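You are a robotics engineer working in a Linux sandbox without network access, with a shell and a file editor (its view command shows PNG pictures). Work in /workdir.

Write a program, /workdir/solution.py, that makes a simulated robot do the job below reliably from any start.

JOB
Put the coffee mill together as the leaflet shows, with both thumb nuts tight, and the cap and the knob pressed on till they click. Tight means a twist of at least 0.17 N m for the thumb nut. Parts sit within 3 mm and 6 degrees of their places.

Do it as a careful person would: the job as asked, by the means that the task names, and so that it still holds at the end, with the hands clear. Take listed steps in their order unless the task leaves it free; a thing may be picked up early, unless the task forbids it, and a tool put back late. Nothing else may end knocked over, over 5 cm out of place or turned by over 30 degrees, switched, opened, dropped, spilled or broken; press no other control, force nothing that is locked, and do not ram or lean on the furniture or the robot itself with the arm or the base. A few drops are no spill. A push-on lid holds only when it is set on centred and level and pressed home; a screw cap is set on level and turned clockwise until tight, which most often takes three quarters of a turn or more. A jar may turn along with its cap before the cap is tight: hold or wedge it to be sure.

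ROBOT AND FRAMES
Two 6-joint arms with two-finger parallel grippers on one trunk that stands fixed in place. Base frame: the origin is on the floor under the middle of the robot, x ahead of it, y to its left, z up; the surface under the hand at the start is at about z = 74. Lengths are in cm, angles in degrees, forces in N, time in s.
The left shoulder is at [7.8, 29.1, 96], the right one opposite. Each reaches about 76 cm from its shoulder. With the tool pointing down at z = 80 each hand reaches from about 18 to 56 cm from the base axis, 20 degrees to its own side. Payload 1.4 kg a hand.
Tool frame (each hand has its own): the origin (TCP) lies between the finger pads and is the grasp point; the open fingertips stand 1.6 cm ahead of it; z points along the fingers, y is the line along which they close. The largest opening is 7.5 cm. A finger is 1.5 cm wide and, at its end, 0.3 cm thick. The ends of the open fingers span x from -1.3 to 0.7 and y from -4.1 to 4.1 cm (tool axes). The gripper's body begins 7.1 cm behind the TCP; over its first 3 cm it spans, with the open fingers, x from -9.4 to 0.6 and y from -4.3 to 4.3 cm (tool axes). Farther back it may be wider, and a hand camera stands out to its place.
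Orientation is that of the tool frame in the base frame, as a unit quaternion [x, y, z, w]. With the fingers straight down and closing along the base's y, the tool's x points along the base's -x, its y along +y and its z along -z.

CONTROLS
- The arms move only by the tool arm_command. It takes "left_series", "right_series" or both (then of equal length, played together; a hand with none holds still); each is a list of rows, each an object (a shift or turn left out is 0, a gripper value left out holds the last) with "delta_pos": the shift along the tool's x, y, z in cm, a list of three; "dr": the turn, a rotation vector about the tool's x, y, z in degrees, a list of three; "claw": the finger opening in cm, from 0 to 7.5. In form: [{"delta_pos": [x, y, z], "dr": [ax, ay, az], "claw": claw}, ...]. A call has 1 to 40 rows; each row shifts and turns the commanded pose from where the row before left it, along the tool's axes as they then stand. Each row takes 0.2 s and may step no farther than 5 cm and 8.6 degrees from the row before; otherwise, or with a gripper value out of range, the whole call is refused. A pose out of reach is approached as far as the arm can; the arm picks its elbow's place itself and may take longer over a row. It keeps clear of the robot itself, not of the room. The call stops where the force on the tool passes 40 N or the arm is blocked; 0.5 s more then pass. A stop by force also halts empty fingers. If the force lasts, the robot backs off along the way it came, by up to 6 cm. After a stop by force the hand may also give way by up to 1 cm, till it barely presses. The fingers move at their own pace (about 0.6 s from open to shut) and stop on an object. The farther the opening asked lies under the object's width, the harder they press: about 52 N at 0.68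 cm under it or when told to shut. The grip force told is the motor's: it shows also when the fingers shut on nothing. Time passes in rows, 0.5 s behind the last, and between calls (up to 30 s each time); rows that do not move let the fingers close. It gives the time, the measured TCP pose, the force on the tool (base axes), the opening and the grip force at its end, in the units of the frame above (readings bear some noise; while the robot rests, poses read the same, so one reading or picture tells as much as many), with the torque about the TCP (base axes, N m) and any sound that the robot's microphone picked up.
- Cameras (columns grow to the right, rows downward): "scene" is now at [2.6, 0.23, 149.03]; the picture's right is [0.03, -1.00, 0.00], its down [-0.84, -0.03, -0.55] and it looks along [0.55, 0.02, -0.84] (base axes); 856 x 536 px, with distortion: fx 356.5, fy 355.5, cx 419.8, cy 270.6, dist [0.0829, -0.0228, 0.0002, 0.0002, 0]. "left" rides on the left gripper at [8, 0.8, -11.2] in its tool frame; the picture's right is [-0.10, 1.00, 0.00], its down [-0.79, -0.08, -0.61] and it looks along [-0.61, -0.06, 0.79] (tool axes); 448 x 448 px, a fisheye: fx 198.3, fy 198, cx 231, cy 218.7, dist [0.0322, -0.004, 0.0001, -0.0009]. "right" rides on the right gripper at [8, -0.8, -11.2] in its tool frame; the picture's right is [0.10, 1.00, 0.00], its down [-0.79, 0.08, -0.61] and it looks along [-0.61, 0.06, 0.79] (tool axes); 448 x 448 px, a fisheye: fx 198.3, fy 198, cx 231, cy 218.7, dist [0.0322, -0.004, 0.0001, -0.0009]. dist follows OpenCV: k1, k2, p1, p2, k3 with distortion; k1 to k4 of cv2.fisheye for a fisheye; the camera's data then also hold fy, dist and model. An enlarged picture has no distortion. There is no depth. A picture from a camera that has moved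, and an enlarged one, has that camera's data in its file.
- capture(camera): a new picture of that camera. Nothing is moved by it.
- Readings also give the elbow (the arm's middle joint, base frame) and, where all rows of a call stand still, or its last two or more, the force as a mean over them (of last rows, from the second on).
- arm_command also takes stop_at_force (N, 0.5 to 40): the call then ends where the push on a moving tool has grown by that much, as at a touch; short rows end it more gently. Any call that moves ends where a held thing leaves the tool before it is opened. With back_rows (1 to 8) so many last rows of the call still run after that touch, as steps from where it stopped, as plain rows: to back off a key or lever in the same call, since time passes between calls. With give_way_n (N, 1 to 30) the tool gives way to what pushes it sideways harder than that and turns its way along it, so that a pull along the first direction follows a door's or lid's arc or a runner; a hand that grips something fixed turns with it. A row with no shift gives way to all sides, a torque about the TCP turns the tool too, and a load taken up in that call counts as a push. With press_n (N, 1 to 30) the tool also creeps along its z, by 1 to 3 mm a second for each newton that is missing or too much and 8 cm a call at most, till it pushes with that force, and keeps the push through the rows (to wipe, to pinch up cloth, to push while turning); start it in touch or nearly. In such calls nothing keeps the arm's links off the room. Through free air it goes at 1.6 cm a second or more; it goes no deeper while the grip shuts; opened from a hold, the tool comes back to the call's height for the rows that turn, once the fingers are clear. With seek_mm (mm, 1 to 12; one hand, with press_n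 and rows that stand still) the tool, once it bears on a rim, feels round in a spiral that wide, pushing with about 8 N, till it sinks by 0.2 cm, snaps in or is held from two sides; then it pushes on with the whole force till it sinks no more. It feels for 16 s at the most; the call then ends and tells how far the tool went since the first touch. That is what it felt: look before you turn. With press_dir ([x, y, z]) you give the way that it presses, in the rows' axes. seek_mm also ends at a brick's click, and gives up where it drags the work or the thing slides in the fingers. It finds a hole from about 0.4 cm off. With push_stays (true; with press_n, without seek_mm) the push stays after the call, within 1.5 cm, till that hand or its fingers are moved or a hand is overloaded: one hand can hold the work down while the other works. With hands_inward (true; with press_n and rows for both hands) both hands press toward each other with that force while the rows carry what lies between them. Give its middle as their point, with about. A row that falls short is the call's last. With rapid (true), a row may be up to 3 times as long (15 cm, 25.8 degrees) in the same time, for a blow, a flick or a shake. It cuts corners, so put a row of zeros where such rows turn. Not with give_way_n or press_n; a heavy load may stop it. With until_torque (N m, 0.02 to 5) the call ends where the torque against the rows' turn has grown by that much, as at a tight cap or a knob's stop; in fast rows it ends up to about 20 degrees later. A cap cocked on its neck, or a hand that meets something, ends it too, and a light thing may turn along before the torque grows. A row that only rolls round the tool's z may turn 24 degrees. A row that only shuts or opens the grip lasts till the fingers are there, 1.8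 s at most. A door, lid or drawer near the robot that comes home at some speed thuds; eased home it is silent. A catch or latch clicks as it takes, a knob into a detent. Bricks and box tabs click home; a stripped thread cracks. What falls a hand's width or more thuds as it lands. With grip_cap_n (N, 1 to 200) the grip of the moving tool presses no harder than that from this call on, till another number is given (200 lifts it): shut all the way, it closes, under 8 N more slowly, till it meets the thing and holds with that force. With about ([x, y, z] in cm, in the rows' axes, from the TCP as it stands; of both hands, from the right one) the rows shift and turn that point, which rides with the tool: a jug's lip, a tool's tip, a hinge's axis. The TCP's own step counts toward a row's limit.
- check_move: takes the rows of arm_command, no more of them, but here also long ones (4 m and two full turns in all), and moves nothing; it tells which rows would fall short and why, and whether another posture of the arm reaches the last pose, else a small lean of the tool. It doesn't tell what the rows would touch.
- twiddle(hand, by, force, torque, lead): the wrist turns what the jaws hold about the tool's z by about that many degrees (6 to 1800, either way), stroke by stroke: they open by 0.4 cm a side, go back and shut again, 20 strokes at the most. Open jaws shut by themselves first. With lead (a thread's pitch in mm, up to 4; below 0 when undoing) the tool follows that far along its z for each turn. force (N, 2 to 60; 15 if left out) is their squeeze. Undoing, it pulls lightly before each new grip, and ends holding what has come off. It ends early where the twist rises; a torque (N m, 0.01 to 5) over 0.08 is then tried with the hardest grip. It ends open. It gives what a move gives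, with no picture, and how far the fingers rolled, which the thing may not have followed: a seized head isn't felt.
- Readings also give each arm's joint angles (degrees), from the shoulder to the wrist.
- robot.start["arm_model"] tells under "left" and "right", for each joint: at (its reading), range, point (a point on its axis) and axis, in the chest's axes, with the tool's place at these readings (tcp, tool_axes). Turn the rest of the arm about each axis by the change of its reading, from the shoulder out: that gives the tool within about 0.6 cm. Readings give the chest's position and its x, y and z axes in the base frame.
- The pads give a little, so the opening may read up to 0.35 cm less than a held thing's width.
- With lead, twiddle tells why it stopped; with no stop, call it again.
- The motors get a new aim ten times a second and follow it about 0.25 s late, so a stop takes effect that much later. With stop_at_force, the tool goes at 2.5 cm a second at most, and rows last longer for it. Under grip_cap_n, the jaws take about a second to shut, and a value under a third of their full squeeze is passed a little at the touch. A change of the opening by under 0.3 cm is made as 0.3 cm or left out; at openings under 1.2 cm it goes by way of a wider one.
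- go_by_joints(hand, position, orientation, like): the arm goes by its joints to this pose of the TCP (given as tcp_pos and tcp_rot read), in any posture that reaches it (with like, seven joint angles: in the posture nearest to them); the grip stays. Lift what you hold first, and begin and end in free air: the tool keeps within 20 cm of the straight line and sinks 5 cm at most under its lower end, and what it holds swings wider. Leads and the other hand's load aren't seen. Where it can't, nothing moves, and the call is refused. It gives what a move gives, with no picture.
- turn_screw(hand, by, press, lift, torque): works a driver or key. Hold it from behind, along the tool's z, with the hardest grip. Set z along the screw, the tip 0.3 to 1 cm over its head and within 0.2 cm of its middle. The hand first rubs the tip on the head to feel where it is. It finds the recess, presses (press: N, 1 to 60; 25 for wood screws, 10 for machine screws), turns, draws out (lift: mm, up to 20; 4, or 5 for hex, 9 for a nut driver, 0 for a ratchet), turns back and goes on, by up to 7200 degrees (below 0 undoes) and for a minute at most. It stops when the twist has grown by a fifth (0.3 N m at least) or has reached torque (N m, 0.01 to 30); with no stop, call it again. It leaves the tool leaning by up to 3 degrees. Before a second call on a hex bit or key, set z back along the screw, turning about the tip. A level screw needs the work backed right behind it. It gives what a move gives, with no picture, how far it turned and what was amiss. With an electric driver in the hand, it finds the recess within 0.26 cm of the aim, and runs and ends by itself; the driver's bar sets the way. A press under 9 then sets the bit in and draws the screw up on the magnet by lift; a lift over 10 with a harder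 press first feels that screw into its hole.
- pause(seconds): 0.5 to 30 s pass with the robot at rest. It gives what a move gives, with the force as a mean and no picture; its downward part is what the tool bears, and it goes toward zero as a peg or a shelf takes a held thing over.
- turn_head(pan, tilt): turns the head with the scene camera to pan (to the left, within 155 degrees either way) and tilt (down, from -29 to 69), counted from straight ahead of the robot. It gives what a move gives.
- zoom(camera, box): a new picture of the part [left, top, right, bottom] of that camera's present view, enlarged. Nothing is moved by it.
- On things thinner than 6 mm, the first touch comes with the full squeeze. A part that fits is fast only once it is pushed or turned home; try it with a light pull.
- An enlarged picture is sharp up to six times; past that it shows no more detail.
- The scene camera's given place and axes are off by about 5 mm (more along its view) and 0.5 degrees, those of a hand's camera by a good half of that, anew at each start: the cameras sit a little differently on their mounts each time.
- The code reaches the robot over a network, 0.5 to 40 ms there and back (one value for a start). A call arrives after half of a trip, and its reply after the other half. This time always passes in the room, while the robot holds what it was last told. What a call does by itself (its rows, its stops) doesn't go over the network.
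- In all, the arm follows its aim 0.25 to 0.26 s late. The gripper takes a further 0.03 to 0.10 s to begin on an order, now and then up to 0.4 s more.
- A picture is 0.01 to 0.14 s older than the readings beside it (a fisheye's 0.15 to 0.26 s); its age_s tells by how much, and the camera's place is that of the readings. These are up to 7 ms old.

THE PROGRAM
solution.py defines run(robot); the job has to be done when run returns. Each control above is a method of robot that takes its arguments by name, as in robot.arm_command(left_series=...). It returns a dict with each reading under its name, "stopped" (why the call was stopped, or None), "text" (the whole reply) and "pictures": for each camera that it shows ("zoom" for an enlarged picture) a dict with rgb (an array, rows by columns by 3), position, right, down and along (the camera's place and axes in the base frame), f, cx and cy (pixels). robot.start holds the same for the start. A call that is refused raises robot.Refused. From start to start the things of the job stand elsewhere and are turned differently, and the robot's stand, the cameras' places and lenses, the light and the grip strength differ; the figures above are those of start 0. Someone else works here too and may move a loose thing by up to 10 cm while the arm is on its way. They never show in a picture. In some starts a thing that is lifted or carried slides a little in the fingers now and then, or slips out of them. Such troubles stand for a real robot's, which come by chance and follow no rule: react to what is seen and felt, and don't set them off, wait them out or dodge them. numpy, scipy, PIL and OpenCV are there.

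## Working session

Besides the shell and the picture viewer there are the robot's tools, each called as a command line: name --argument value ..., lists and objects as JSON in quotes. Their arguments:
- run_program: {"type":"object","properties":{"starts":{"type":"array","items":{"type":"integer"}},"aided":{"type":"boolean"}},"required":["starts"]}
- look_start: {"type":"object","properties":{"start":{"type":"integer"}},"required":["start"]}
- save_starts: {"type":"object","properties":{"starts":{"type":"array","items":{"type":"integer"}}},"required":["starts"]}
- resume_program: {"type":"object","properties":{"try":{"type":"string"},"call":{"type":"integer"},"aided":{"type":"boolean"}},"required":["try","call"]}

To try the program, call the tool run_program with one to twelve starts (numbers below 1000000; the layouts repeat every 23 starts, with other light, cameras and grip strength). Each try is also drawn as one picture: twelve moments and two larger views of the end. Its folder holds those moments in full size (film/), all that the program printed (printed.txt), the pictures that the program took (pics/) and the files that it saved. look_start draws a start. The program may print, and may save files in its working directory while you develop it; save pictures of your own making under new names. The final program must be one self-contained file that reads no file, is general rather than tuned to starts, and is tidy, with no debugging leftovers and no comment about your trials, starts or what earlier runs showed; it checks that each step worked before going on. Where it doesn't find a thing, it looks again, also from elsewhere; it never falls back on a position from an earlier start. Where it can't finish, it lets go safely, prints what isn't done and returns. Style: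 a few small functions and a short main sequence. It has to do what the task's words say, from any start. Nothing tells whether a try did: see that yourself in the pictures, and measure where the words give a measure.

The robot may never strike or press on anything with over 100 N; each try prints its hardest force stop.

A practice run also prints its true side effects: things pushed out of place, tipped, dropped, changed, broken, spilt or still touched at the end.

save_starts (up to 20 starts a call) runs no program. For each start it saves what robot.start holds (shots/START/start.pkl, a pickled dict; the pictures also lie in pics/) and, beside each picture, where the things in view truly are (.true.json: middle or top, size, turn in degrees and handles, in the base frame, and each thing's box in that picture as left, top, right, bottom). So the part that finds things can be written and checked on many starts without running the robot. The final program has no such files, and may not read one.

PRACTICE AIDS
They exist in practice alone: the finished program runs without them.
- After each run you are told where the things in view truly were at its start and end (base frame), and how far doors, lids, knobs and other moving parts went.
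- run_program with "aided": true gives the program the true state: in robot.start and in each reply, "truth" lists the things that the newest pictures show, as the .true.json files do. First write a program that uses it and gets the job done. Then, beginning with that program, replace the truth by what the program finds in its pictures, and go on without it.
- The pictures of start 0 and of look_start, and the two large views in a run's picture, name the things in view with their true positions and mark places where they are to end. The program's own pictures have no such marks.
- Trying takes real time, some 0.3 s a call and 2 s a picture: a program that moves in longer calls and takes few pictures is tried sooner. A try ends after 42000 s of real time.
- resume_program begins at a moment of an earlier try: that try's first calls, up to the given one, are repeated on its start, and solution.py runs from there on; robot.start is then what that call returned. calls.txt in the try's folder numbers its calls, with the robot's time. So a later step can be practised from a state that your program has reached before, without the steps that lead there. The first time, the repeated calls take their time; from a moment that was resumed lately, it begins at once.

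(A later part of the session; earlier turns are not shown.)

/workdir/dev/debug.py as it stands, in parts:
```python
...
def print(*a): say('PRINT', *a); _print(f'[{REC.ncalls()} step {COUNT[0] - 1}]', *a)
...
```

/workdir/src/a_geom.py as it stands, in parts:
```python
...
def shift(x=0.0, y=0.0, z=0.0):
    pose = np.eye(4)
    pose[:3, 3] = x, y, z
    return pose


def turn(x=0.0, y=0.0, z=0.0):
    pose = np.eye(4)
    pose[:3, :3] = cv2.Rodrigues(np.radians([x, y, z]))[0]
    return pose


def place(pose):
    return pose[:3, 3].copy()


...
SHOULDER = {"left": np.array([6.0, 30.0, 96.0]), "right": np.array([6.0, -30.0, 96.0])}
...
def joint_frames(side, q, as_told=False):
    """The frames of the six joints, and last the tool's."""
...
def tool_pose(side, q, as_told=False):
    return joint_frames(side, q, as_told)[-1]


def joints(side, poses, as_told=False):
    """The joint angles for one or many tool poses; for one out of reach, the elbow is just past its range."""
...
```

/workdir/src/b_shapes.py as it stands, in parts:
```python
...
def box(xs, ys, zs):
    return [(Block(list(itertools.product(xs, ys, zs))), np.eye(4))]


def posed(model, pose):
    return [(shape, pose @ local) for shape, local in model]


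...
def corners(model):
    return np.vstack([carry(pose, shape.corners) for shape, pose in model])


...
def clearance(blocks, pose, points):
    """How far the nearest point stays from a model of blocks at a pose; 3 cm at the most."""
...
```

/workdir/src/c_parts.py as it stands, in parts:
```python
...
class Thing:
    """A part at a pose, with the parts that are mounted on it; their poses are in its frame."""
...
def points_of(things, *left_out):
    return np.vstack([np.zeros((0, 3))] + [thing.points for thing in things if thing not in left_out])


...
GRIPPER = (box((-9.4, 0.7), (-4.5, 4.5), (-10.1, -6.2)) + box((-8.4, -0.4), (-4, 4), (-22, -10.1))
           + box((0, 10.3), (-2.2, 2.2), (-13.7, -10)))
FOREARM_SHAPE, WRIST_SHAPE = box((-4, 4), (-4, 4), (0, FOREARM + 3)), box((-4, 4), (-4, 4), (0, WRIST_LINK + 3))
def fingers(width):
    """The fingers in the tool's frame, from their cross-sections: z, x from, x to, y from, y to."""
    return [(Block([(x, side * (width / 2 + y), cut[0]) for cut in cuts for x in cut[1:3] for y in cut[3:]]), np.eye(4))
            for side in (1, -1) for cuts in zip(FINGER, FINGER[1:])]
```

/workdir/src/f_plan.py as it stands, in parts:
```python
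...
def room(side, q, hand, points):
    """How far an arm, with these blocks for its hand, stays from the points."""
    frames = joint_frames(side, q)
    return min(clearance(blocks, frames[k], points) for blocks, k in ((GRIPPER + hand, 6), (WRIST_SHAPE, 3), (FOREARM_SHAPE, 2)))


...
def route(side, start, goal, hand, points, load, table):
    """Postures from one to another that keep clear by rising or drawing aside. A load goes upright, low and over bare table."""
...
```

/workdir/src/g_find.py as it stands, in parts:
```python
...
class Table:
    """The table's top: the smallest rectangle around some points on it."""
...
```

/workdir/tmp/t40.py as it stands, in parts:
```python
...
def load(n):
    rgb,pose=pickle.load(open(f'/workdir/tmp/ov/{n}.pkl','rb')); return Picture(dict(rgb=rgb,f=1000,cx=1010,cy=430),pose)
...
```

```bash
cd /workdir; sed -n 56,112p src/e_arm.py; cat > tmp/t44.py <<'E'
import sys; sys.path.insert(0,'/workdir/dev')
from rp import *
import pickle
run,a,b=sys.argv[1],int(sys.argv[2]),int(sys.argv[3])
log=pickle.load(open(f'/workdir/runs/{run}/log.pkl','rb'))
def unplain(t): return Thing(t[0], t[1], [unplain(p) for p in t[2]])
n=0; mill=None
for name,kw,r in log:
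    if name=='note':
        if kw['what']=='see' and kw.get('things'): mill=unplain(kw['things'][0])
        continue
    if name=='start': continue
    n+=1
    if not a<=n<=b or name!='arm_command': continue
    for side in SHOULDER:
        rows=kw.get(side+'_series')
        if not rows: continue
        T=np.eye(4); T[:3,:3]=Rotation.from_quat(r[side+'_tcp_rot']).as_matrix(); T[:3,3]=r[side+'_tcp_pos']; P=[T]
        for row in rows[::-1]:
            P.append(P[-1]@inv(shift(*row.get('delta_pos',[0,0,0]))@turn(*row.get('dr',[0,0,0]))))
        pts=mill.points; pts=pts[pts[:,2]>89]; out=[]
        for p in P[::-1]:
            fr=joint_frames(side,joints(side,p)); out.append([clearance(bl,fr[k],pts) for bl,k in ((GRIPPER+fingers(r[side+'_grip_width']),6),(WRIST_SHAPE,3),(FOREARM_SHAPE,2))])
        out=np.array(out); k=out.min(1).argmin()
        print(n,side,len(rows),'min',out.min(0).round(1),'row',k,place(P[::-1][k]).round(1),'end',place(T).round(1),np.round(r[side+'_contact_force']))
E
python tmp/t44.py 055_start614 624 682 | awk '{print}' | cut -c1-170
```

```text
    def read(self, reply):
        pose = shift(*reply[self.side + "_tcp_pos"])
        pose[:3, :3] = Rotation.from_quat(reply[self.side + "_tcp_rot"]).as_matrix()
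        self.angles, self.width = joints(self.side, pose, as_told=True), reply[self.side + "_grip_width"]

    @property
    def pose(self):
        return tool_pose(self.side, self.angles)

    def play(self, postures, claw=None, **options):
        """Sets the fingers, then aims the joints at one posture a row. Gives the robot's reply."""
        rows = [] if claw is None else [{"claw": float(np.clip(claw, 0, 7.5))}]
        for angles in postures:
            for pose in line(self.aim, tool_pose(self.side, angles, as_told=True), 4.25):
                step = inv(self.aim) @ pose  # the robot takes it to two decimals
                rows.append({"delta_pos": place(step).round(2).tolist(), "dr": rotvec(step).round(2).tolist()})
                self.aim = self.aim @ shift(*rows[-1]["delta_pos"]) @ turn(*rows[-1]["dr"])
        for first in range(0, len(rows), 40):
            reply = self.robot.arm_command(**{self.side + "_series": rows[first:first + 40]}, **options)
            self.read(reply)
            self.heard.update(re.findall(r"\w+", reply["text"].partition("heard:")[2].partition("\n")[0]))
            if reply["stopped"] or "out of reach" in reply["text"]:
                self.relax()
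                break
        if self.load and ("left the tool" in reply["text"] or self.width < max(0.6 * self.load_width - 0.15, 0.03)):
            kind = self.load.kind
            self.let_go()
            raise Trouble(f"the {kind} slipped out of the fingers")
        return reply

    def relax(self):
        """Aims the arm at where it is."""
        self.aim, self.sag = tool_pose(self.side, self.angles, as_told=True), np.zeros(6)
        with contextlib.suppress(self.robot.Refused):
            self.read(self.robot.go_by_joints(hand=self.side, position=place(self.aim).tolist(),
                                              orientation=Rotation.from_matrix(self.aim[:3, :3]).as_quat().tolist()))

    def posture(self, pose, force=(0, 0, 0), at=(0, 0, 0)):
        """What to aim the joints at, to be at a pose and push with a force (N) at a point in the tool's frame."""
        angles = joints(self.side, pose)
        torques = np.degrees((lever(pose[:3, :3] @ at) @ jacobian(self.side, angles))[:3].T @ force) / 100
        return angles + self.sag + np.degrees(torques / STIFFNESS)

    def follow(self, poses, force=(0, 0, 0), at=(0, 0, 0), **options):
        return self.play([self.posture(pose, force, at) for pose in [*poses, poses[-1]]], **options)

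    def move(self, goal, step=1.0, **options):
        return self.follow(line(self.pose, goal, step), **options)

    def ease(self, goal):
        """Goes to a pose close by, with a dying shake that keeps the joints from sticking short of it."""
        *way, last = (self.posture(pose) for pose in line(self.pose, goal, 0.4))
        self.play(shaken(way[::-1], -0.6, -0.6)[::-1] + shaken([last] * 7, 0.9, 0.2) + [last] * 2)

    def settle(self, goal, within=0.08, at_worst=0.45):
        """Goes exactly to a pose in free air, and learns on the way how the arm sags."""
        before, self.samples = self.sag, min(self.samples, 3)
624 right 2 min [-0.2  3.   3. ] row 0 [50.8  3.5 90.7] end [50.8  3.5 90.7] [-0. -0.  0.]
625 right 9 min [-0.2  3.   3. ] row 0 [50.8  3.6 90.4] end [49.4 -1.7 90.5] [ 0.  2. -0.]
626 right 29 min [1.4 3.  3. ] row 13 [ 48.6   3.2 100.8] end [ 37.2  -3.9 104. ] [-3. -2. -3.]
631 right 28 min [3. 3. 3.] row 0 [ 37.1  -3.9 104.3] end [ 11.4 -49.  100.2] [1. 0. 1.]
632 left 26 min [3. 3. 3.] row 0 [ 11.2  49.5 100.4] end [39.8 20.2 82.5] [-0.  0. -1.]
634 left 17 min [3. 3. 3.] row 0 [39.5 19.9 82.1] end [39.6 19.9 79.1] [-1.  0.  1.]
635 left 9 min [3. 3. 3.] row 0 [39.8 19.8 79.2] end [39.9 19.8 79.2] [ 1. -1. -1.]
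637 left 18 min [3. 3. 3.] row 0 [39.9 19.8 79.3] end [39.9 19.8 75.6] [-0. -1. -1.]
638 left 2 min [3. 3. 3.] row 0 [39.9 19.7 75.6] end [39.9 19.7 75.6] [0. 1. 1.]
639 left 9 min [3. 3. 3.] row 0 [39.3 19.8 75.1] end [39.4 19.9 81.2] [-1.  0. -2.]
641 left 27 min [3. 3. 3.] row 0 [39.6 19.9 81.8] end [45.6 19.3 79.4] [ 0. -0. -0.]
643 left 14 min [3. 3. 3.] row 0 [45.5 19.4 79.1] end [45.5 19.3 76.9] [ 0.  0. -1.]
644 left 10 min [3. 3. 3.] row 0 [45.6 19.2 77. ] end [46.  19.1 77.3] [ 1. -0. -1.]
645 left 9 min [3. 3. 3.] row 0 [45.9 19.2 77.3] end [45.8 19.2 77.3] [ 1. -1. -0.]
646 left 12 min [3. 3. 3.] row 0 [46.  19.3 77.5] end [46.1 19.2 76. ] [-0. -0. -1.]
647 left 3 min [3. 3. 3.] row 0 [46.3 19.2 76. ] end [46.1 19.2 75.9] [ 0. -0.  0.]
648 left 8 min [3. 3. 3.] row 0 [45.8 19.3 75.6] end [45.9 19.3 80.9] [ 0.  0. -0.]
649 left 26 min [3. 3. 3.] row 0 [46.1 19.6 81. ] end [ 11.3  49.2 100.2] [1. 0. 0.]
650 right 40 min [2.7 3.  3. ] row 40 [54.1  3.8 96. ] end [54.1  3.8 96. ] [2. 2. 0.]
651 right 16 min [1.3 3.  3. ] row 5 [47.4 10.8 95.4] end [46.8 17.  82.1] [-1. -2.  1.]
653 right 16 min [3. 3. 3.] row 0 [46.8 17.  81.8] end [47.1 17.5 79.1] [-0.  1. -1.]
655 right 18 min [3. 3. 3.] row 0 [47.1 17.5 79.1] end [47.2 17.4 75.4] [-1. -2.  0.]
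656 right 2 min [3. 3. 3.] row 0 [47.2 17.4 75.4] end [47.2 17.4 75.4] [2. 1. 0.]
657 right 9 min [3. 3. 3.] row 0 [46.9 16.8 74.2] end [47.  17.  80.4] [-1. -1. -2.]
659 right 40 min [-0.1  3.   3. ] row 26 [55.3  4.2 92. ] end [57.  -6.3 85.4] [ 2.  0. -1.]
660 right 30 min [3. 3. 3.] row 0 [57.3 -6.2 86. ] end [ 48.4 -16.5  85.8] [-0.  0.  0.]
663 right 14 min [3. 3. 3.] row 0 [ 48.2 -16.7  85.1] end [ 47.8 -16.9  78.6] [ 2. -0. -1.]
666 right 14 min [3. 3. 3.] row 0 [ 47.9 -16.8  78.6] end [ 47.6 -15.6  78.6] [-0.  0. -1.]
667 right 10 min [3. 3. 3.] row 0 [ 47.8 -15.6  78.9] end [ 47.9 -15.5  79.2] [-2.  1. -0.]
668 right 9 min [3. 3. 3.] row 0 [ 47.6 -15.5  79. ] end [ 47.5 -15.5  78.9] [ 1.  0. -0.]
671 right 10 min [3. 3. 3.] row 0 [ 47.6 -15.4  79. ] end [ 47.3 -14.7  79. ] [-2.  2.  0.]
672 right 9 min [3. 3. 3.] row 0 [ 47.4 -14.7  79. ] end [ 47.4 -14.7  79. ] [ 1.  0. -0.]
673 right 11 min [3. 3. 3.] row 0 [ 47.4 -14.6  79.3] end [ 47.3 -14.3  78.5] [-1. -0. -1.]
674 right 11 min [3. 3. 3.] row 0 [ 47.3 -14.3  78.6] end [ 46.9 -13.2  78.6] [-2.  0.  1.]
675 right 11 min [3. 3. 3.] row 0 [ 47.  -13.2  78.5] end [ 46.6 -12.1  78.5] [-2.  0. -1.]
676 right 11 min [3. 3. 3.] row 0 [ 46.6 -12.1  78.4] end [ 46.3 -11.   78.4] [ 0. -1.  1.]
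677 right 11 min [3. 3. 3.] row 0 [ 46.2 -11.   78.3] end [45.8 -9.9 78.3] [-1.  0. -0.]
678 right 11 min [3. 3. 3.] row 0 [45.8 -9.9 78.3] end [45.5 -8.7 78.2] [ 2.  0. -1.]
679 right 11 min [3. 3. 3.] row 0 [45.6 -8.9 78.4] end [45.2 -7.8 78.4] [-1.  0. -0.]
680 right 3 min [3. 3. 3.] row 0 [45.2 -7.8 78.3] end [45.2 -7.9 78.4] [-1. -0.  0.]
681 right 13 min [3. 3. 3.] row 0 [45.3 -7.6 78.5] end [ 48.  -15.8  78.9] [-1.  0.  0.]
```

```bash
cd /workdir; sed -n '/^def clearance/,/^def /p' src/b_shapes.py; sed -n '/^PRESSES/,/^def stroke_lengths/p' src/f_plan.py; sed -n 112,204p src/e_arm.py | grep -n "def "; sed -n '/    def picture/,/    def see_load/p' src/e_arm.py; cat > tmp/t45.py <<'E'
import sys; sys.path.insert(0,'/workdir/dev')
from rp import *
import pickle,lay
def unplain(t): return Thing(t[0], t[1], [unplain(p) for p in t[2]])
def notes(run):
    n=0; out=[]
    for name,kw,r in pickle.load(open(f'/workdir/runs/{run}/log.pkl','rb')):
        if name=='note':
            if kw['what']=='see': out.append((n,kw))
        elif name!='start': n+=1
    return out
if __name__=='__main__':
    N=dict(notes('055_start614')); a,b=N[658],N[661] if 661 in N else N[662]
    things=[unplain(t) for t in a['things']]; load=unplain(a['load']); side='right'
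    hand=fingers(a['width']); own=corners(load.model); hand+=posed(box(*zip(own.min(0),own.max(0))),load.pose)
    table=Table([(24,-70),(24,70),(95,70),(95,-70)]); pts=points_of(things); t0=time.time()
    path=route(side,joints(side,a['tool']),joints(side,b['tool']),hand,pts,load,table); print(time.time()-t0,len(path))
    for q in path[::2]: print(place(tool_pose(side,q)).round(1),round(room(side,q,hand,pts),1),end=' | ')
E
python tmp/t45.py
```

```text
def clearance(blocks, pose, points):
    """How far the nearest point stays from a model of blocks at a pose; 3 cm at the most."""
    points, least = close_to(corners(blocks), carry(inv(pose), points), 3), 3.0
    for block, local in blocks if len(points) else ():
        own = close_to(block.corners, carry(inv(local), points), least)
        least = (own @ block.planes[:, :3].T + block.planes[:, 3]).max(1).min(initial=least)
    return least


PRESSES = np.array([[[turn(z=heading) @ hand_pose((-0.25, 0, 1.772 + height), 0, lean) @ shift(-0.626) for height in (-0.1, 0.4, 2)]
                     for heading in ROUND] for lean in (10, 20, 26, 32, 41)])
DRAWER_LANE = box((-3.5, 3.5), (-21, -6), (0, 6))


def stroke_lengths(side, nut):
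12:    def grip(self, width, force=200):
15:    def let_go(self):
20:    def leaving(self, way):
30:    def hand(self):
33:    def picture(self, points):
36:    def find_fingers(self):
42:    def see(self, thing, spread, others, focus):
60:    def see_load(self, others):
69:    def expect(self, spread):
73:    def watch(self, thing, others, focus):
    def picture(self, points):
        return Picture(zoom(self.robot, self.side, self.pose @ self.mount, points), self.pose @ self.mount)

    def find_fingers(self):
        """Learns where the camera sits on the hand."""
        picture = self.picture(around(carry(self.pose, [[0, -4, 0], [0, 4, 0]]), 1.2))
        fit = locate(fingers(self.width), self.pose, picture, [0.35, 0.35, 0.35, 0.25, 0.25, 0.25])
        self.mount = inv(fit.pose) @ picture.pose

    def see(self, thing, spread, others, focus):
        """Where a thing, expected within a spread of its pose, shows in a picture of the focus or else in a wider one."""
        fits = []
        for spread, margin in (np.asarray(spread), 0.4), (2.5 * np.asarray(spread) + [0.2, 0.2, 0.1, 0, 0, 1], 2.2):
            picture = self.picture(around(focus, margin + 2 * spread[:2].max()))
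            fit = locate(thing.model, thing.pose, picture, spread, others)
            if spread[:3].max() > 0.9:
                fit = locate(thing.model, fit.pose, picture, spread / 2, others)
            fit = refine(thing.model, fit.pose, [picture], spread + [1, 1, 1, 3, 3, 3], others, reach=3)
            if fit.count > 0.5 * len(picture.trace(thing.model, thing.pose, others, 4)[0]):
                fits.append(fit)
                if fit.share > LEAST_SHARE + 0.15:
                    break
        best = max(fits, key=lambda fit: fit.share, default=None)
        if not best or best.share < LEAST_SHARE:
            raise Trouble(f"the {thing.kind} is not where it should be")
        return fits[0] if norm(gap(fits[0].pose, best.pose) * [1, 1, 1, 0.03, 0.03, 0]) < 0.25 else best

    def see_load(self, others):
4.943138837814331 75
[45.9 18.5 81.7] 1.3 | [45.9 18.5 83.2] 1.9 | [45.9 18.5 86.2] 2.9 | [46.3 17.6 88.4] 3.0 | [46.9 16.2 90. ] 3.0 | [46.9 15.9 92.4] 3.0 | [47.3 14.8 94.5] 3.0 | [48.4 13.2 95.9] 2.6 | [49.8 12.4 96.6] 2.7 | [51.3 11.5 97.3] 2.8 | [52.8 10.3 96.8] 2.3 | [54.5  8.8 95. ] 1.8 | [55.9  7.  94.6] 3.0 | [56.6  5.1 95.3] 1.8 | [57.   3.2 95. ] 1.8 | [57.1  1.6 93.7] 2.4 | [57.2 -0.  92.1] 3.0 | [57.3 -0.9 90. ] 3.0 | [57.3 -2.1 88.2] 3.0 | [57.2 -3.6 86.7] 3.0 | [57.1 -5.  85.2] 3.0 | [57.  -6.4 83.8] 3.0 | [56.9 -7.7 82.3] 3.0 | [56.7 -8.9 80.8] 3.0 | [ 56.5 -10.1  79.7] 2.5 | [ 56.2 -11.3  79.5] 1.9 | [ 55.9 -12.5  79.5] 1.4 | [ 55.6 -13.7  79.6] 1.4 | [ 55.4 -14.6  80.4] 2.0 | [ 55.1 -15.2  81.4] 2.5 | [ 54.3 -15.5  82. ] 2.7 | [ 53.4 -15.8  82.5] 2.7 | [ 52.3 -16.1  83. ] 2.7 | [ 51.2 -16.4  83.6] 2.6 | [ 49.9 -16.4  84.4] 2.3 | [ 48.5 -16.5  85.1] 2.0 | [ 47.8 -16.6  85.4] 1.8 | [ 47.8 -16.6  85.4] 1.8 | 
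```

```bash
cd /workdir; grep -n -i -B14 -A8 ">>.*\(stop\|force\)" runs/055_start644/log.txt | cut -c1-200 | head -60; grep -n -A6 "^PINCHES" src/f_plan.py
```

```text
15-[38 103s]     ease settle [-0.20  0.01 -0.08 -0.08  0.18  0.06]
16-[39 105s]     ease settle [ 0.07  0.06  0.06  0.10 -0.00  0.03]
17-[40 105s]   watch l drawer 0.83 [-0.04  0.02 -0.06 -0.29  0.58 -0.07] [0.4, 0.4, 0.3, -0.9, -1.3, 1.9, -0.1, -0.8, 0.3, 0.1, 0.1, 0.0]
18-[41 110s]     ease reach_down [ 0.01 -0.08  0.04  0.03  0.11 -0.13]
19-[42 111s]     grip (0,) 6.33
20-[45 114s]   see_load l drawer 0.49 [ 0.02 -0.33 -0.26 14.88 -0.90  0.02] 
21-[45 114s] PRINT Trouble: the drawer is not where it should be
22-[45 114s] put down [38.05 12.93 73.96] 179
23-[48 116s]   see_load l drawer 0.43 [ 0.29 -0.62  0.20  7.40 -2.08  3.74] 
24-[49 120s]     ease settle [ 0.33 -0.42  1.66 -2.12  0.15  0.83]
25-[50 123s]     ease settle [ 0.34 -0.38  1.52 -2.04 -0.13  0.75]
26-[51 126s]     ease settle [ 0.64 -0.71  1.32 -2.56 -1.39 -0.03]
27-[52 130s]     ease settle [ 0.62 -0.73  1.20 -2.89 -1.77 -0.16]
28-[53 133s]     ease put_down [ 0.52 -0.92  1.81 -4.09 -0.88 -0.01]
29:[54 134s]   >> stopped in row 2 (left hand): the force on the tool passed its limit at 72 N (the readings are from after the stop); the commanded pose is now the measured one
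30-[56 138s] site [50.00  2.00 74.00] -130
31-[56 138s] pick left drawer [38.05 12.93 73.96] lean 35 w 6.29 q [-10.00  30.00 121.00  23.00  36.00  78.00]
32-[58 146s]   watch l drawer 0.69 [-0.26 -0.73 -0.06 -0.06 -0.08  7.51] [0.4, 0.4, 0.3, -1.1, -1.4, 2.0, -0.1, -0.9, 0.4, 0.2, 0.2, -0.0]
33-[59 150s]     ease settle [-0.12  0.04 -0.09 -0.11  0.34 -0.07]
34-[60 150s]   watch l drawer 0.82 [-0.14 -0.15  0.03 -0.20  0.23 -0.15] [0.1, 0.4, 0.3, -1.1, -1.4, 2.0, 0.0, -0.5, 0.4, 0.2, 0.2, 0.0]
35-[61 154s]     ease reach_down [-0.05  0.03  0.00 -0.14  0.08  0.18]
36-[62 155s]     grip (0,) 6.33
37-[64 158s]   see_load l drawer 0.68 [-0.05 -0.05 -0.07 -0.04  0.22 -0.28] 
363:PINCHES = np.array([[hand_pose((PIN, 0, 2), heading, 90) @ turn(z=roll) @ shift(0.4, 0, 1.3 - back) for back in (0, 4.5)]
364-                    for roll in (90, -90) for heading in range(40, 321, 10)])
365:PINCHES = PINCHES[clear_of(seated("crank").pose @ PINCHES, 7, "case", "hopper", "lid", "shaft", "cap").all(1)]
366-PUSHES = np.array([[hand_pose((0, SHUT - 6.06 - out, 3.2), heading, lean) @ shift(0.55) for out in (0, 4.5)]
367-                   for heading in (90, 75, 105, 60, 120) for lean in (42, 38)])
368-PRESSES = np.array([[[turn(z=heading) @ hand_pose((-0.25, 0, 1.772 + height), 0, lean) @ shift(-0.626) for height in (-0.1, 0.4, 2)]
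369-                     for heading in ROUND] for lean in (10, 20, 26, 32, 41)])
370-DRAWER_LANE = box((-3.5, 3.5), (-21, -6), (0, 6))
371-
```

```bash
cd /workdir; sed -n 110,143p src/e_arm.py; python dev/calls.py 055_start644 42 55 2>&1 | cut -c1-230 | head -30
```

```text
    def settle(self, goal, within=0.08, at_worst=0.45):
        """Goes exactly to a pose in free air, and learns on the way how the arm sags."""
        before, self.samples = self.sag, min(self.samples, 3)
        for _ in range(4):
            self.ease(goal)
            miss, self.samples = norm(gap(self.pose, goal)[:3] * [1, 1, 0.7]), self.samples + 1
            self.sag = (self.sag + (joints(self.side, goal) - self.angles) * max(1 / self.samples, miss / (miss + 0.4))).clip(-4, 4)
            if miss < within:
                return
        if miss > at_worst:
            self.sag = before
            raise Trouble("the hand did not get to its place")

    def grip(self, width, force=200):
        self.play([joints(self.side, self.aim, as_told=True)], claw=width, grip_cap_n=force)

    def let_go(self):
        self.hold(None)
        self.follow([self.pose], claw=self.width + 1)

    @contextlib.contextmanager
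    def leaving(self, way):
        """Whatever happens at the work, the hand then goes off straight, by this way from where it began."""
        start, width = self.pose, None if self.load else self.width
        try:
            yield
        finally:
            along = way / norm(way)
            self.move(shift(*along * (along @ (place(start) + way - place(self.pose)))) @ self.pose, 0.8,
                      claw=None if self.load else width)

    def hand(self):
        return posed(fingers(self.width) + PALM + (self.load.shapes if self.load else []), self.pose)

42 l 2 [37.9, 17.8, 76.9] [0, 0, 0] 6.33 
43 l 9 [37.5, 18.0, 82.8] [0, 0, -2] 6.27 
45 see_load drawer 0.49 [37.7, 12.8, 79.5] 179 [0.0, -0.3, -0.3, 14.9, -0.9, 0.0]
46 l 8 [37.9, 17.9, 80.5] [-1, 1, 0] 6.27 
48 see_load drawer 0.43 [38.3, 12.4, 77.7] -178 [0.3, -0.6, 0.2, 7.4, -2.1, 3.7]
49 l 14 [38.2, 17.4, 79.9] [0, 2, 9] 6.27 
50 l 13 [38.2, 17.4, 79.8] [0, 4, 19] 6.29 
51 l 13 [38.5, 17.1, 79.6] [-4, 4, 24] 6.29 
52 l 13 [38.5, 17.1, 79.4] [-5, 4, 26] 6.29 
53 l 16 [38.4, 16.9, 78.6] [-4, 6, 29] 6.31 
54 l 4 [37.4, 17.6, 75.9] [0, 0, 0] 7.3 stopped in row 2 (left hand): the force on the tool passed its limit at 72 N (the readings are from after the stop); the commanded pose is now the measured one
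```

```bash
cd /workdir; wc -l src/*; cat src/e_arm.py
```

```text
   146 src/a_geom.py
   144 src/b_shapes.py
   108 src/c_parts.py
   126 src/d_fit.py
   204 src/e_arm.py
   445 src/f_plan.py
   233 src/g_find.py
   182 src/h_bench.py
   420 src/i_steps.py
    39 src/j_main.py
  2047 total
# ---------------------------------------------------------------- cameras and arms

STIFFNESS = np.array([60, 68, 70, 14, 5, 3.5])  # of each joint, N m a radian
SHAKE = np.array([0.4, 1, -1.2, 0.6, 0.6, 0.7])  # degrees that free each joint from its friction
DRIFT = np.diag([0.05] * 6 + [0.02] * 6 + [0.08, 0.08, 0.05, 0.05, 0.05, 0.2])**2  # of the errors and a thing between looks
LEAST_SHARE = 0.45


def zoom(robot, camera, pose, points):
    """An enlarged picture that takes in the points, from a camera that is at the pose."""
    lens, local = robot.start["pictures"][camera], carry(inv(pose), points)
    size, flat = np.array(lens["rgb"].shape[1::-1]), (local[:, :2] / local[:, 2:].clip(1)).clip(-1.2, 1.2)
    height = size[1] * max((np.ptp(flat, axis=0) / size).max(), 1 / (6 * lens["f"]))
    ends = (flat.min(0) + flat.max(0)) / 2 + [[0, -height / 2], [0, height / 2]]
    aside = norm(ends, axis=1)[:, None]
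    out = np.arctan(aside) if lens.get("model") == "fisheye" else aside
    pixels = [lens["cx"], lens["cy"]] + lens["f"] * ends * (out + lens["dist"][0] * out**3) / aside
    part = np.r_[(pixels.min(0) - [8, 0]).clip(0, size - 16), (pixels.max(0) + [8, 0]).clip(16, size)]
    return robot.zoom(camera=camera, box=part.tolist())["pictures"]["zoom"]


def around(points, margin):
    return (np.reshape(points, (-1, 1, 3)) + margin * np.r_[np.eye(3), -np.eye(3)]).reshape(-1, 3)


def line(start, end, step):
    """Poses from after the start to the end, at most a step (cm) or twice as many degrees apart."""
    change = gap(start, end)
    count = int(max(norm(change[:3]), norm(change[3:]) / 2) / step) + 1
    return [nudged(start, change * (k + 1) / count) for k in range(count)]


def shaken(postures, first, last):
    """The postures with a shake that goes from one strength to another."""
    return [q + SHAKE * (-1)**k * size for k, (q, size) in enumerate(zip(postures, np.linspace(first, last, len(postures))))]


class Arm:
    """An arm that learns from its camera how far its readings are off."""

    def __init__(self, robot, side, heard):
        self.robot, self.side, self.heard = robot, side, heard
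        self.read(robot.start)
        self.hold(None)
        self.aim = tool_pose(side, self.angles, as_told=True)
        self.mount = inv(self.aim) @ camera_pose(robot.start["pictures"][side])
        ERRORS[side], ties = np.zeros(12), np.eye(12)
        ties[6:9, :6] = -jacobian(side, joints(side, hand_pose(SHOULDER[side] + [40, 0, -12], 0, 0)))[:3]
        self.doubt = ties @ np.diag([1, 0.6, 0.7, 3.5, 2.5, 2, 0.4, 0.4, 0.4, 0.2, 0.8, 0.1])**2 @ ties.T

    def hold(self, load, origin=None, errand=None):
        """Notes the part in the fingers, where it stood, and its home on the mill. Only an empty hand's sag is known."""
        self.load, self.origin, self.errand, self.load_width = load, origin, errand, self.width
        self.sag, self.samples = np.zeros(6), 0 if load else 3

    def read(self, reply):
        pose = shift(*reply[self.side + "_tcp_pos"])
        pose[:3, :3] = Rotation.from_quat(reply[self.side + "_tcp_rot"]).as_matrix()
        self.angles, self.width = joints(self.side, pose, as_told=True), reply[self.side + "_grip_width"]

    @property
    def pose(self):
        return tool_pose(self.side, self.angles)

    def play(self, postures, claw=None, **options):
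        """Sets the fingers, then aims the joints at one posture a row. Gives the robot's reply."""
        rows = [] if claw is None else [{"claw": float(np.clip(claw, 0, 7.5))}]
        for angles in postures:
            for pose in line(self.aim, tool_pose(self.side, angles, as_told=True), 4.25):
                step = inv(self.aim) @ pose  # the robot takes it to two decimals
                rows.append({"delta_pos": place(step).round(2).tolist(), "dr": rotvec(step).round(2).tolist()})
                self.aim = self.aim @ shift(*rows[-1]["delta_pos"]) @ turn(*rows[-1]["dr"])
        for first in range(0, len(rows), 40):
            reply = self.robot.arm_command(**{self.side + "_series": rows[first:first + 40]}, **options)
            self.read(reply)
            self.heard.update(re.findall(r"\w+", reply["text"].partition("heard:")[2].partition("\n")[0]))
            if reply["stopped"] or "out of reach" in reply["text"]:
                self.relax()
                break
        if self.load and ("left the tool" in reply["text"] or self.width < max(0.6 * self.load_width - 0.15, 0.03)):
            kind = self.load.kind
            self.let_go()
            raise Trouble(f"the {kind} slipped out of the fingers")
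        return reply

    def relax(self):
        """Aims the arm at where it is."""
        self.aim, self.sag = tool_pose(self.side, self.angles, as_told=True), np.zeros(6)
        with contextlib.suppress(self.robot.Refused):
            self.read(self.robot.go_by_joints(hand=self.side, position=place(self.aim).tolist(),
                                              orientation=Rotation.from_matrix(self.aim[:3, :3]).as_quat().tolist()))

    def posture(self, pose, force=(0, 0, 0), at=(0, 0, 0)):
        """What to aim the joints at, to be at a pose and push with a force (N) at a point in the tool's frame."""
        angles = joints(self.side, pose)
        torques = np.degrees((lever(pose[:3, :3] @ at) @ jacobian(self.side, angles))[:3].T @ force) / 100
        return angles + self.sag + np.degrees(torques / STIFFNESS)

    def follow(self, poses, force=(0, 0, 0), at=(0, 0, 0), **options):
        return self.play([self.posture(pose, force, at) for pose in [*poses, poses[-1]]], **options)

    def move(self, goal, step=1.0, **options):
        return self.follow(line(self.pose, goal, step), **options)

    def ease(self, goal):
        """Goes to a pose close by, with a dying shake that keeps the joints from sticking short of it."""
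        *way, last = (self.posture(pose) for pose in line(self.pose, goal, 0.4))
        self.play(shaken(way[::-1], -0.6, -0.6)[::-1] + shaken([last] * 7, 0.9, 0.2) + [last] * 2)

    def settle(self, goal, within=0.08, at_worst=0.45):
        """Goes exactly to a pose in free air, and learns on the way how the arm sags."""
        before, self.samples = self.sag, min(self.samples, 3)
        for _ in range(4):
            self.ease(goal)
            miss, self.samples = norm(gap(self.pose, goal)[:3] * [1, 1, 0.7]), self.samples + 1
            self.sag = (self.sag + (joints(self.side, goal) - self.angles) * max(1 / self.samples, miss / (miss + 0.4))).clip(-4, 4)
            if miss < within:
                return
        if miss > at_worst:
            self.sag = before
            raise Trouble("the hand did not get to its place")

    def grip(self, width, force=200):
        self.play([joints(self.side, self.aim, as_told=True)], claw=width, grip_cap_n=force)

    def let_go(self):
        self.hold(None)
        self.follow([self.pose], claw=self.width + 1)

    @contextlib.contextmanager
    def leaving(self, way):
        """Whatever happens at the work, the hand then goes off straight, by this way from where it began."""
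        start, width = self.pose, None if self.load else self.width
        try:
            yield
        finally:
            along = way / norm(way)
            self.move(shift(*along * (along @ (place(start) + way - place(self.pose)))) @ self.pose, 0.8,
                      claw=None if self.load else width)

    def hand(self):
        return posed(fingers(self.width) + PALM + (self.load.shapes if self.load else []), self.pose)

    def picture(self, points):
        return Picture(zoom(self.robot, self.side, self.pose @ self.mount, points), self.pose @ self.mount)

    def find_fingers(self):
        """Learns where the camera sits on the hand."""
        picture = self.picture(around(carry(self.pose, [[0, -4, 0], [0, 4, 0]]), 1.2))
        fit = locate(fingers(self.width), self.pose, picture, [0.35, 0.35, 0.35, 0.25, 0.25, 0.25])
        self.mount = inv(fit.pose) @ picture.pose

    def see(self, thing, spread, others, focus):
        """Where a thing, expected within a spread of its pose, shows in a picture of the focus or else in a wider one."""
        fits = []
        for spread, margin in (np.asarray(spread), 0.4), (2.5 * np.asarray(spread) + [0.2, 0.2, 0.1, 0, 0, 1], 2.2):
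            picture = self.picture(around(focus, margin + 2 * spread[:2].max()))
            fit = locate(thing.model, thing.pose, picture, spread, others)
            if spread[:3].max() > 0.9:
                fit = locate(thing.model, fit.pose, picture, spread / 2, others)
            fit = refine(thing.model, fit.pose, [picture], spread + [1, 1, 1, 3, 3, 3], others, reach=3)
            if fit.count > 0.5 * len(picture.trace(thing.model, thing.pose, others, 4)[0]):
                fits.append(fit)
                if fit.share > LEAST_SHARE + 0.15:
                    break
        best = max(fits, key=lambda fit: fit.share, default=None)
        if not best or best.share < LEAST_SHARE:
            raise Trouble(f"the {thing.kind} is not where it should be")
        return fits[0] if norm(gap(fits[0].pose, best.pose) * [1, 1, 1, 0.03, 0.03, 0]) < 0.25 else best

    def see_load(self, others):
        """Learns how the load lies in the fingers. A hopper that has slid needs a new grip, as its hub is short."""
        load = Thing(self.load.kind, self.pose @ self.load.pose)
        others = others + posed(fingers(self.width), self.pose)
        self.load.pose = inv(self.pose) @ self.see(load, [0.15, 0.15, 0.15, 2, 2, 2], others, corners(load.shapes)).pose
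        if load.kind == "hopper" and gap(load.pose, self.pose @ self.load.pose)[2] < -0.4:
            self.errand = None
            raise Trouble("the hopper has slid in the fingers")

    def expect(self, spread):
        """Begins to watch a new thing, whose pose is known within a spread."""
        self.doubt = block_diag(self.doubt[:12, :12], np.diag(spread)**2)

    def watch(self, thing, others, focus):
        """Looks at a thing, and corrects its pose and the arm's errors together (a Kalman filter)."""
        middle, size = (focus.min(0) + focus.max(0)) / 2, np.ptp(focus, axis=0)
        own = lever(middle - place(thing.pose))
        slopes = np.c_[lever(middle - place(self.pose)) @ jacobian(self.side, self.angles),
                       lever(middle - SHOULDER[self.side]), -own]
        self.doubt = self.doubt + DRIFT
        expected = slopes @ self.doubt @ slopes.T
        seen = self.see(thing, np.sqrt(np.diag(expected)) + [0.05, 0.05, 0.05, 0.1, 0.1, 0.3], others + self.hand(), focus)
        depth = (middle - place(self.pose @ self.mount)) * (0.002 + 0.015 / size.max())
        noise = block_diag((0.02 + 0.003 * norm(middle - place(self.pose)))**2 * np.eye(3) + np.outer(depth, depth),
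                           np.diag(0.1 + 20 / np.array([size.max(), size.max(), size[:2].max()])**2)**2)
        noise, surprise = noise + own @ seen.doubt @ own.T, own @ gap(seen.pose, thing.pose)
        if surprise @ inv(expected + noise) @ surprise > 50:  # the thing has been moved
            self.doubt[12:, 12:] += np.diag(gap(seen.pose, thing.pose) * [3, 3, 0, 0, 0, 3])**2
        gain = self.doubt @ slopes.T @ inv(slopes @ self.doubt @ slopes.T + noise)
        change = gain @ surprise
        self.doubt = self.doubt - gain @ slopes @ self.doubt
        ERRORS[self.side], thing.pose = ERRORS[self.side] + change[:12], nudged(thing.pose, change[12:])
```

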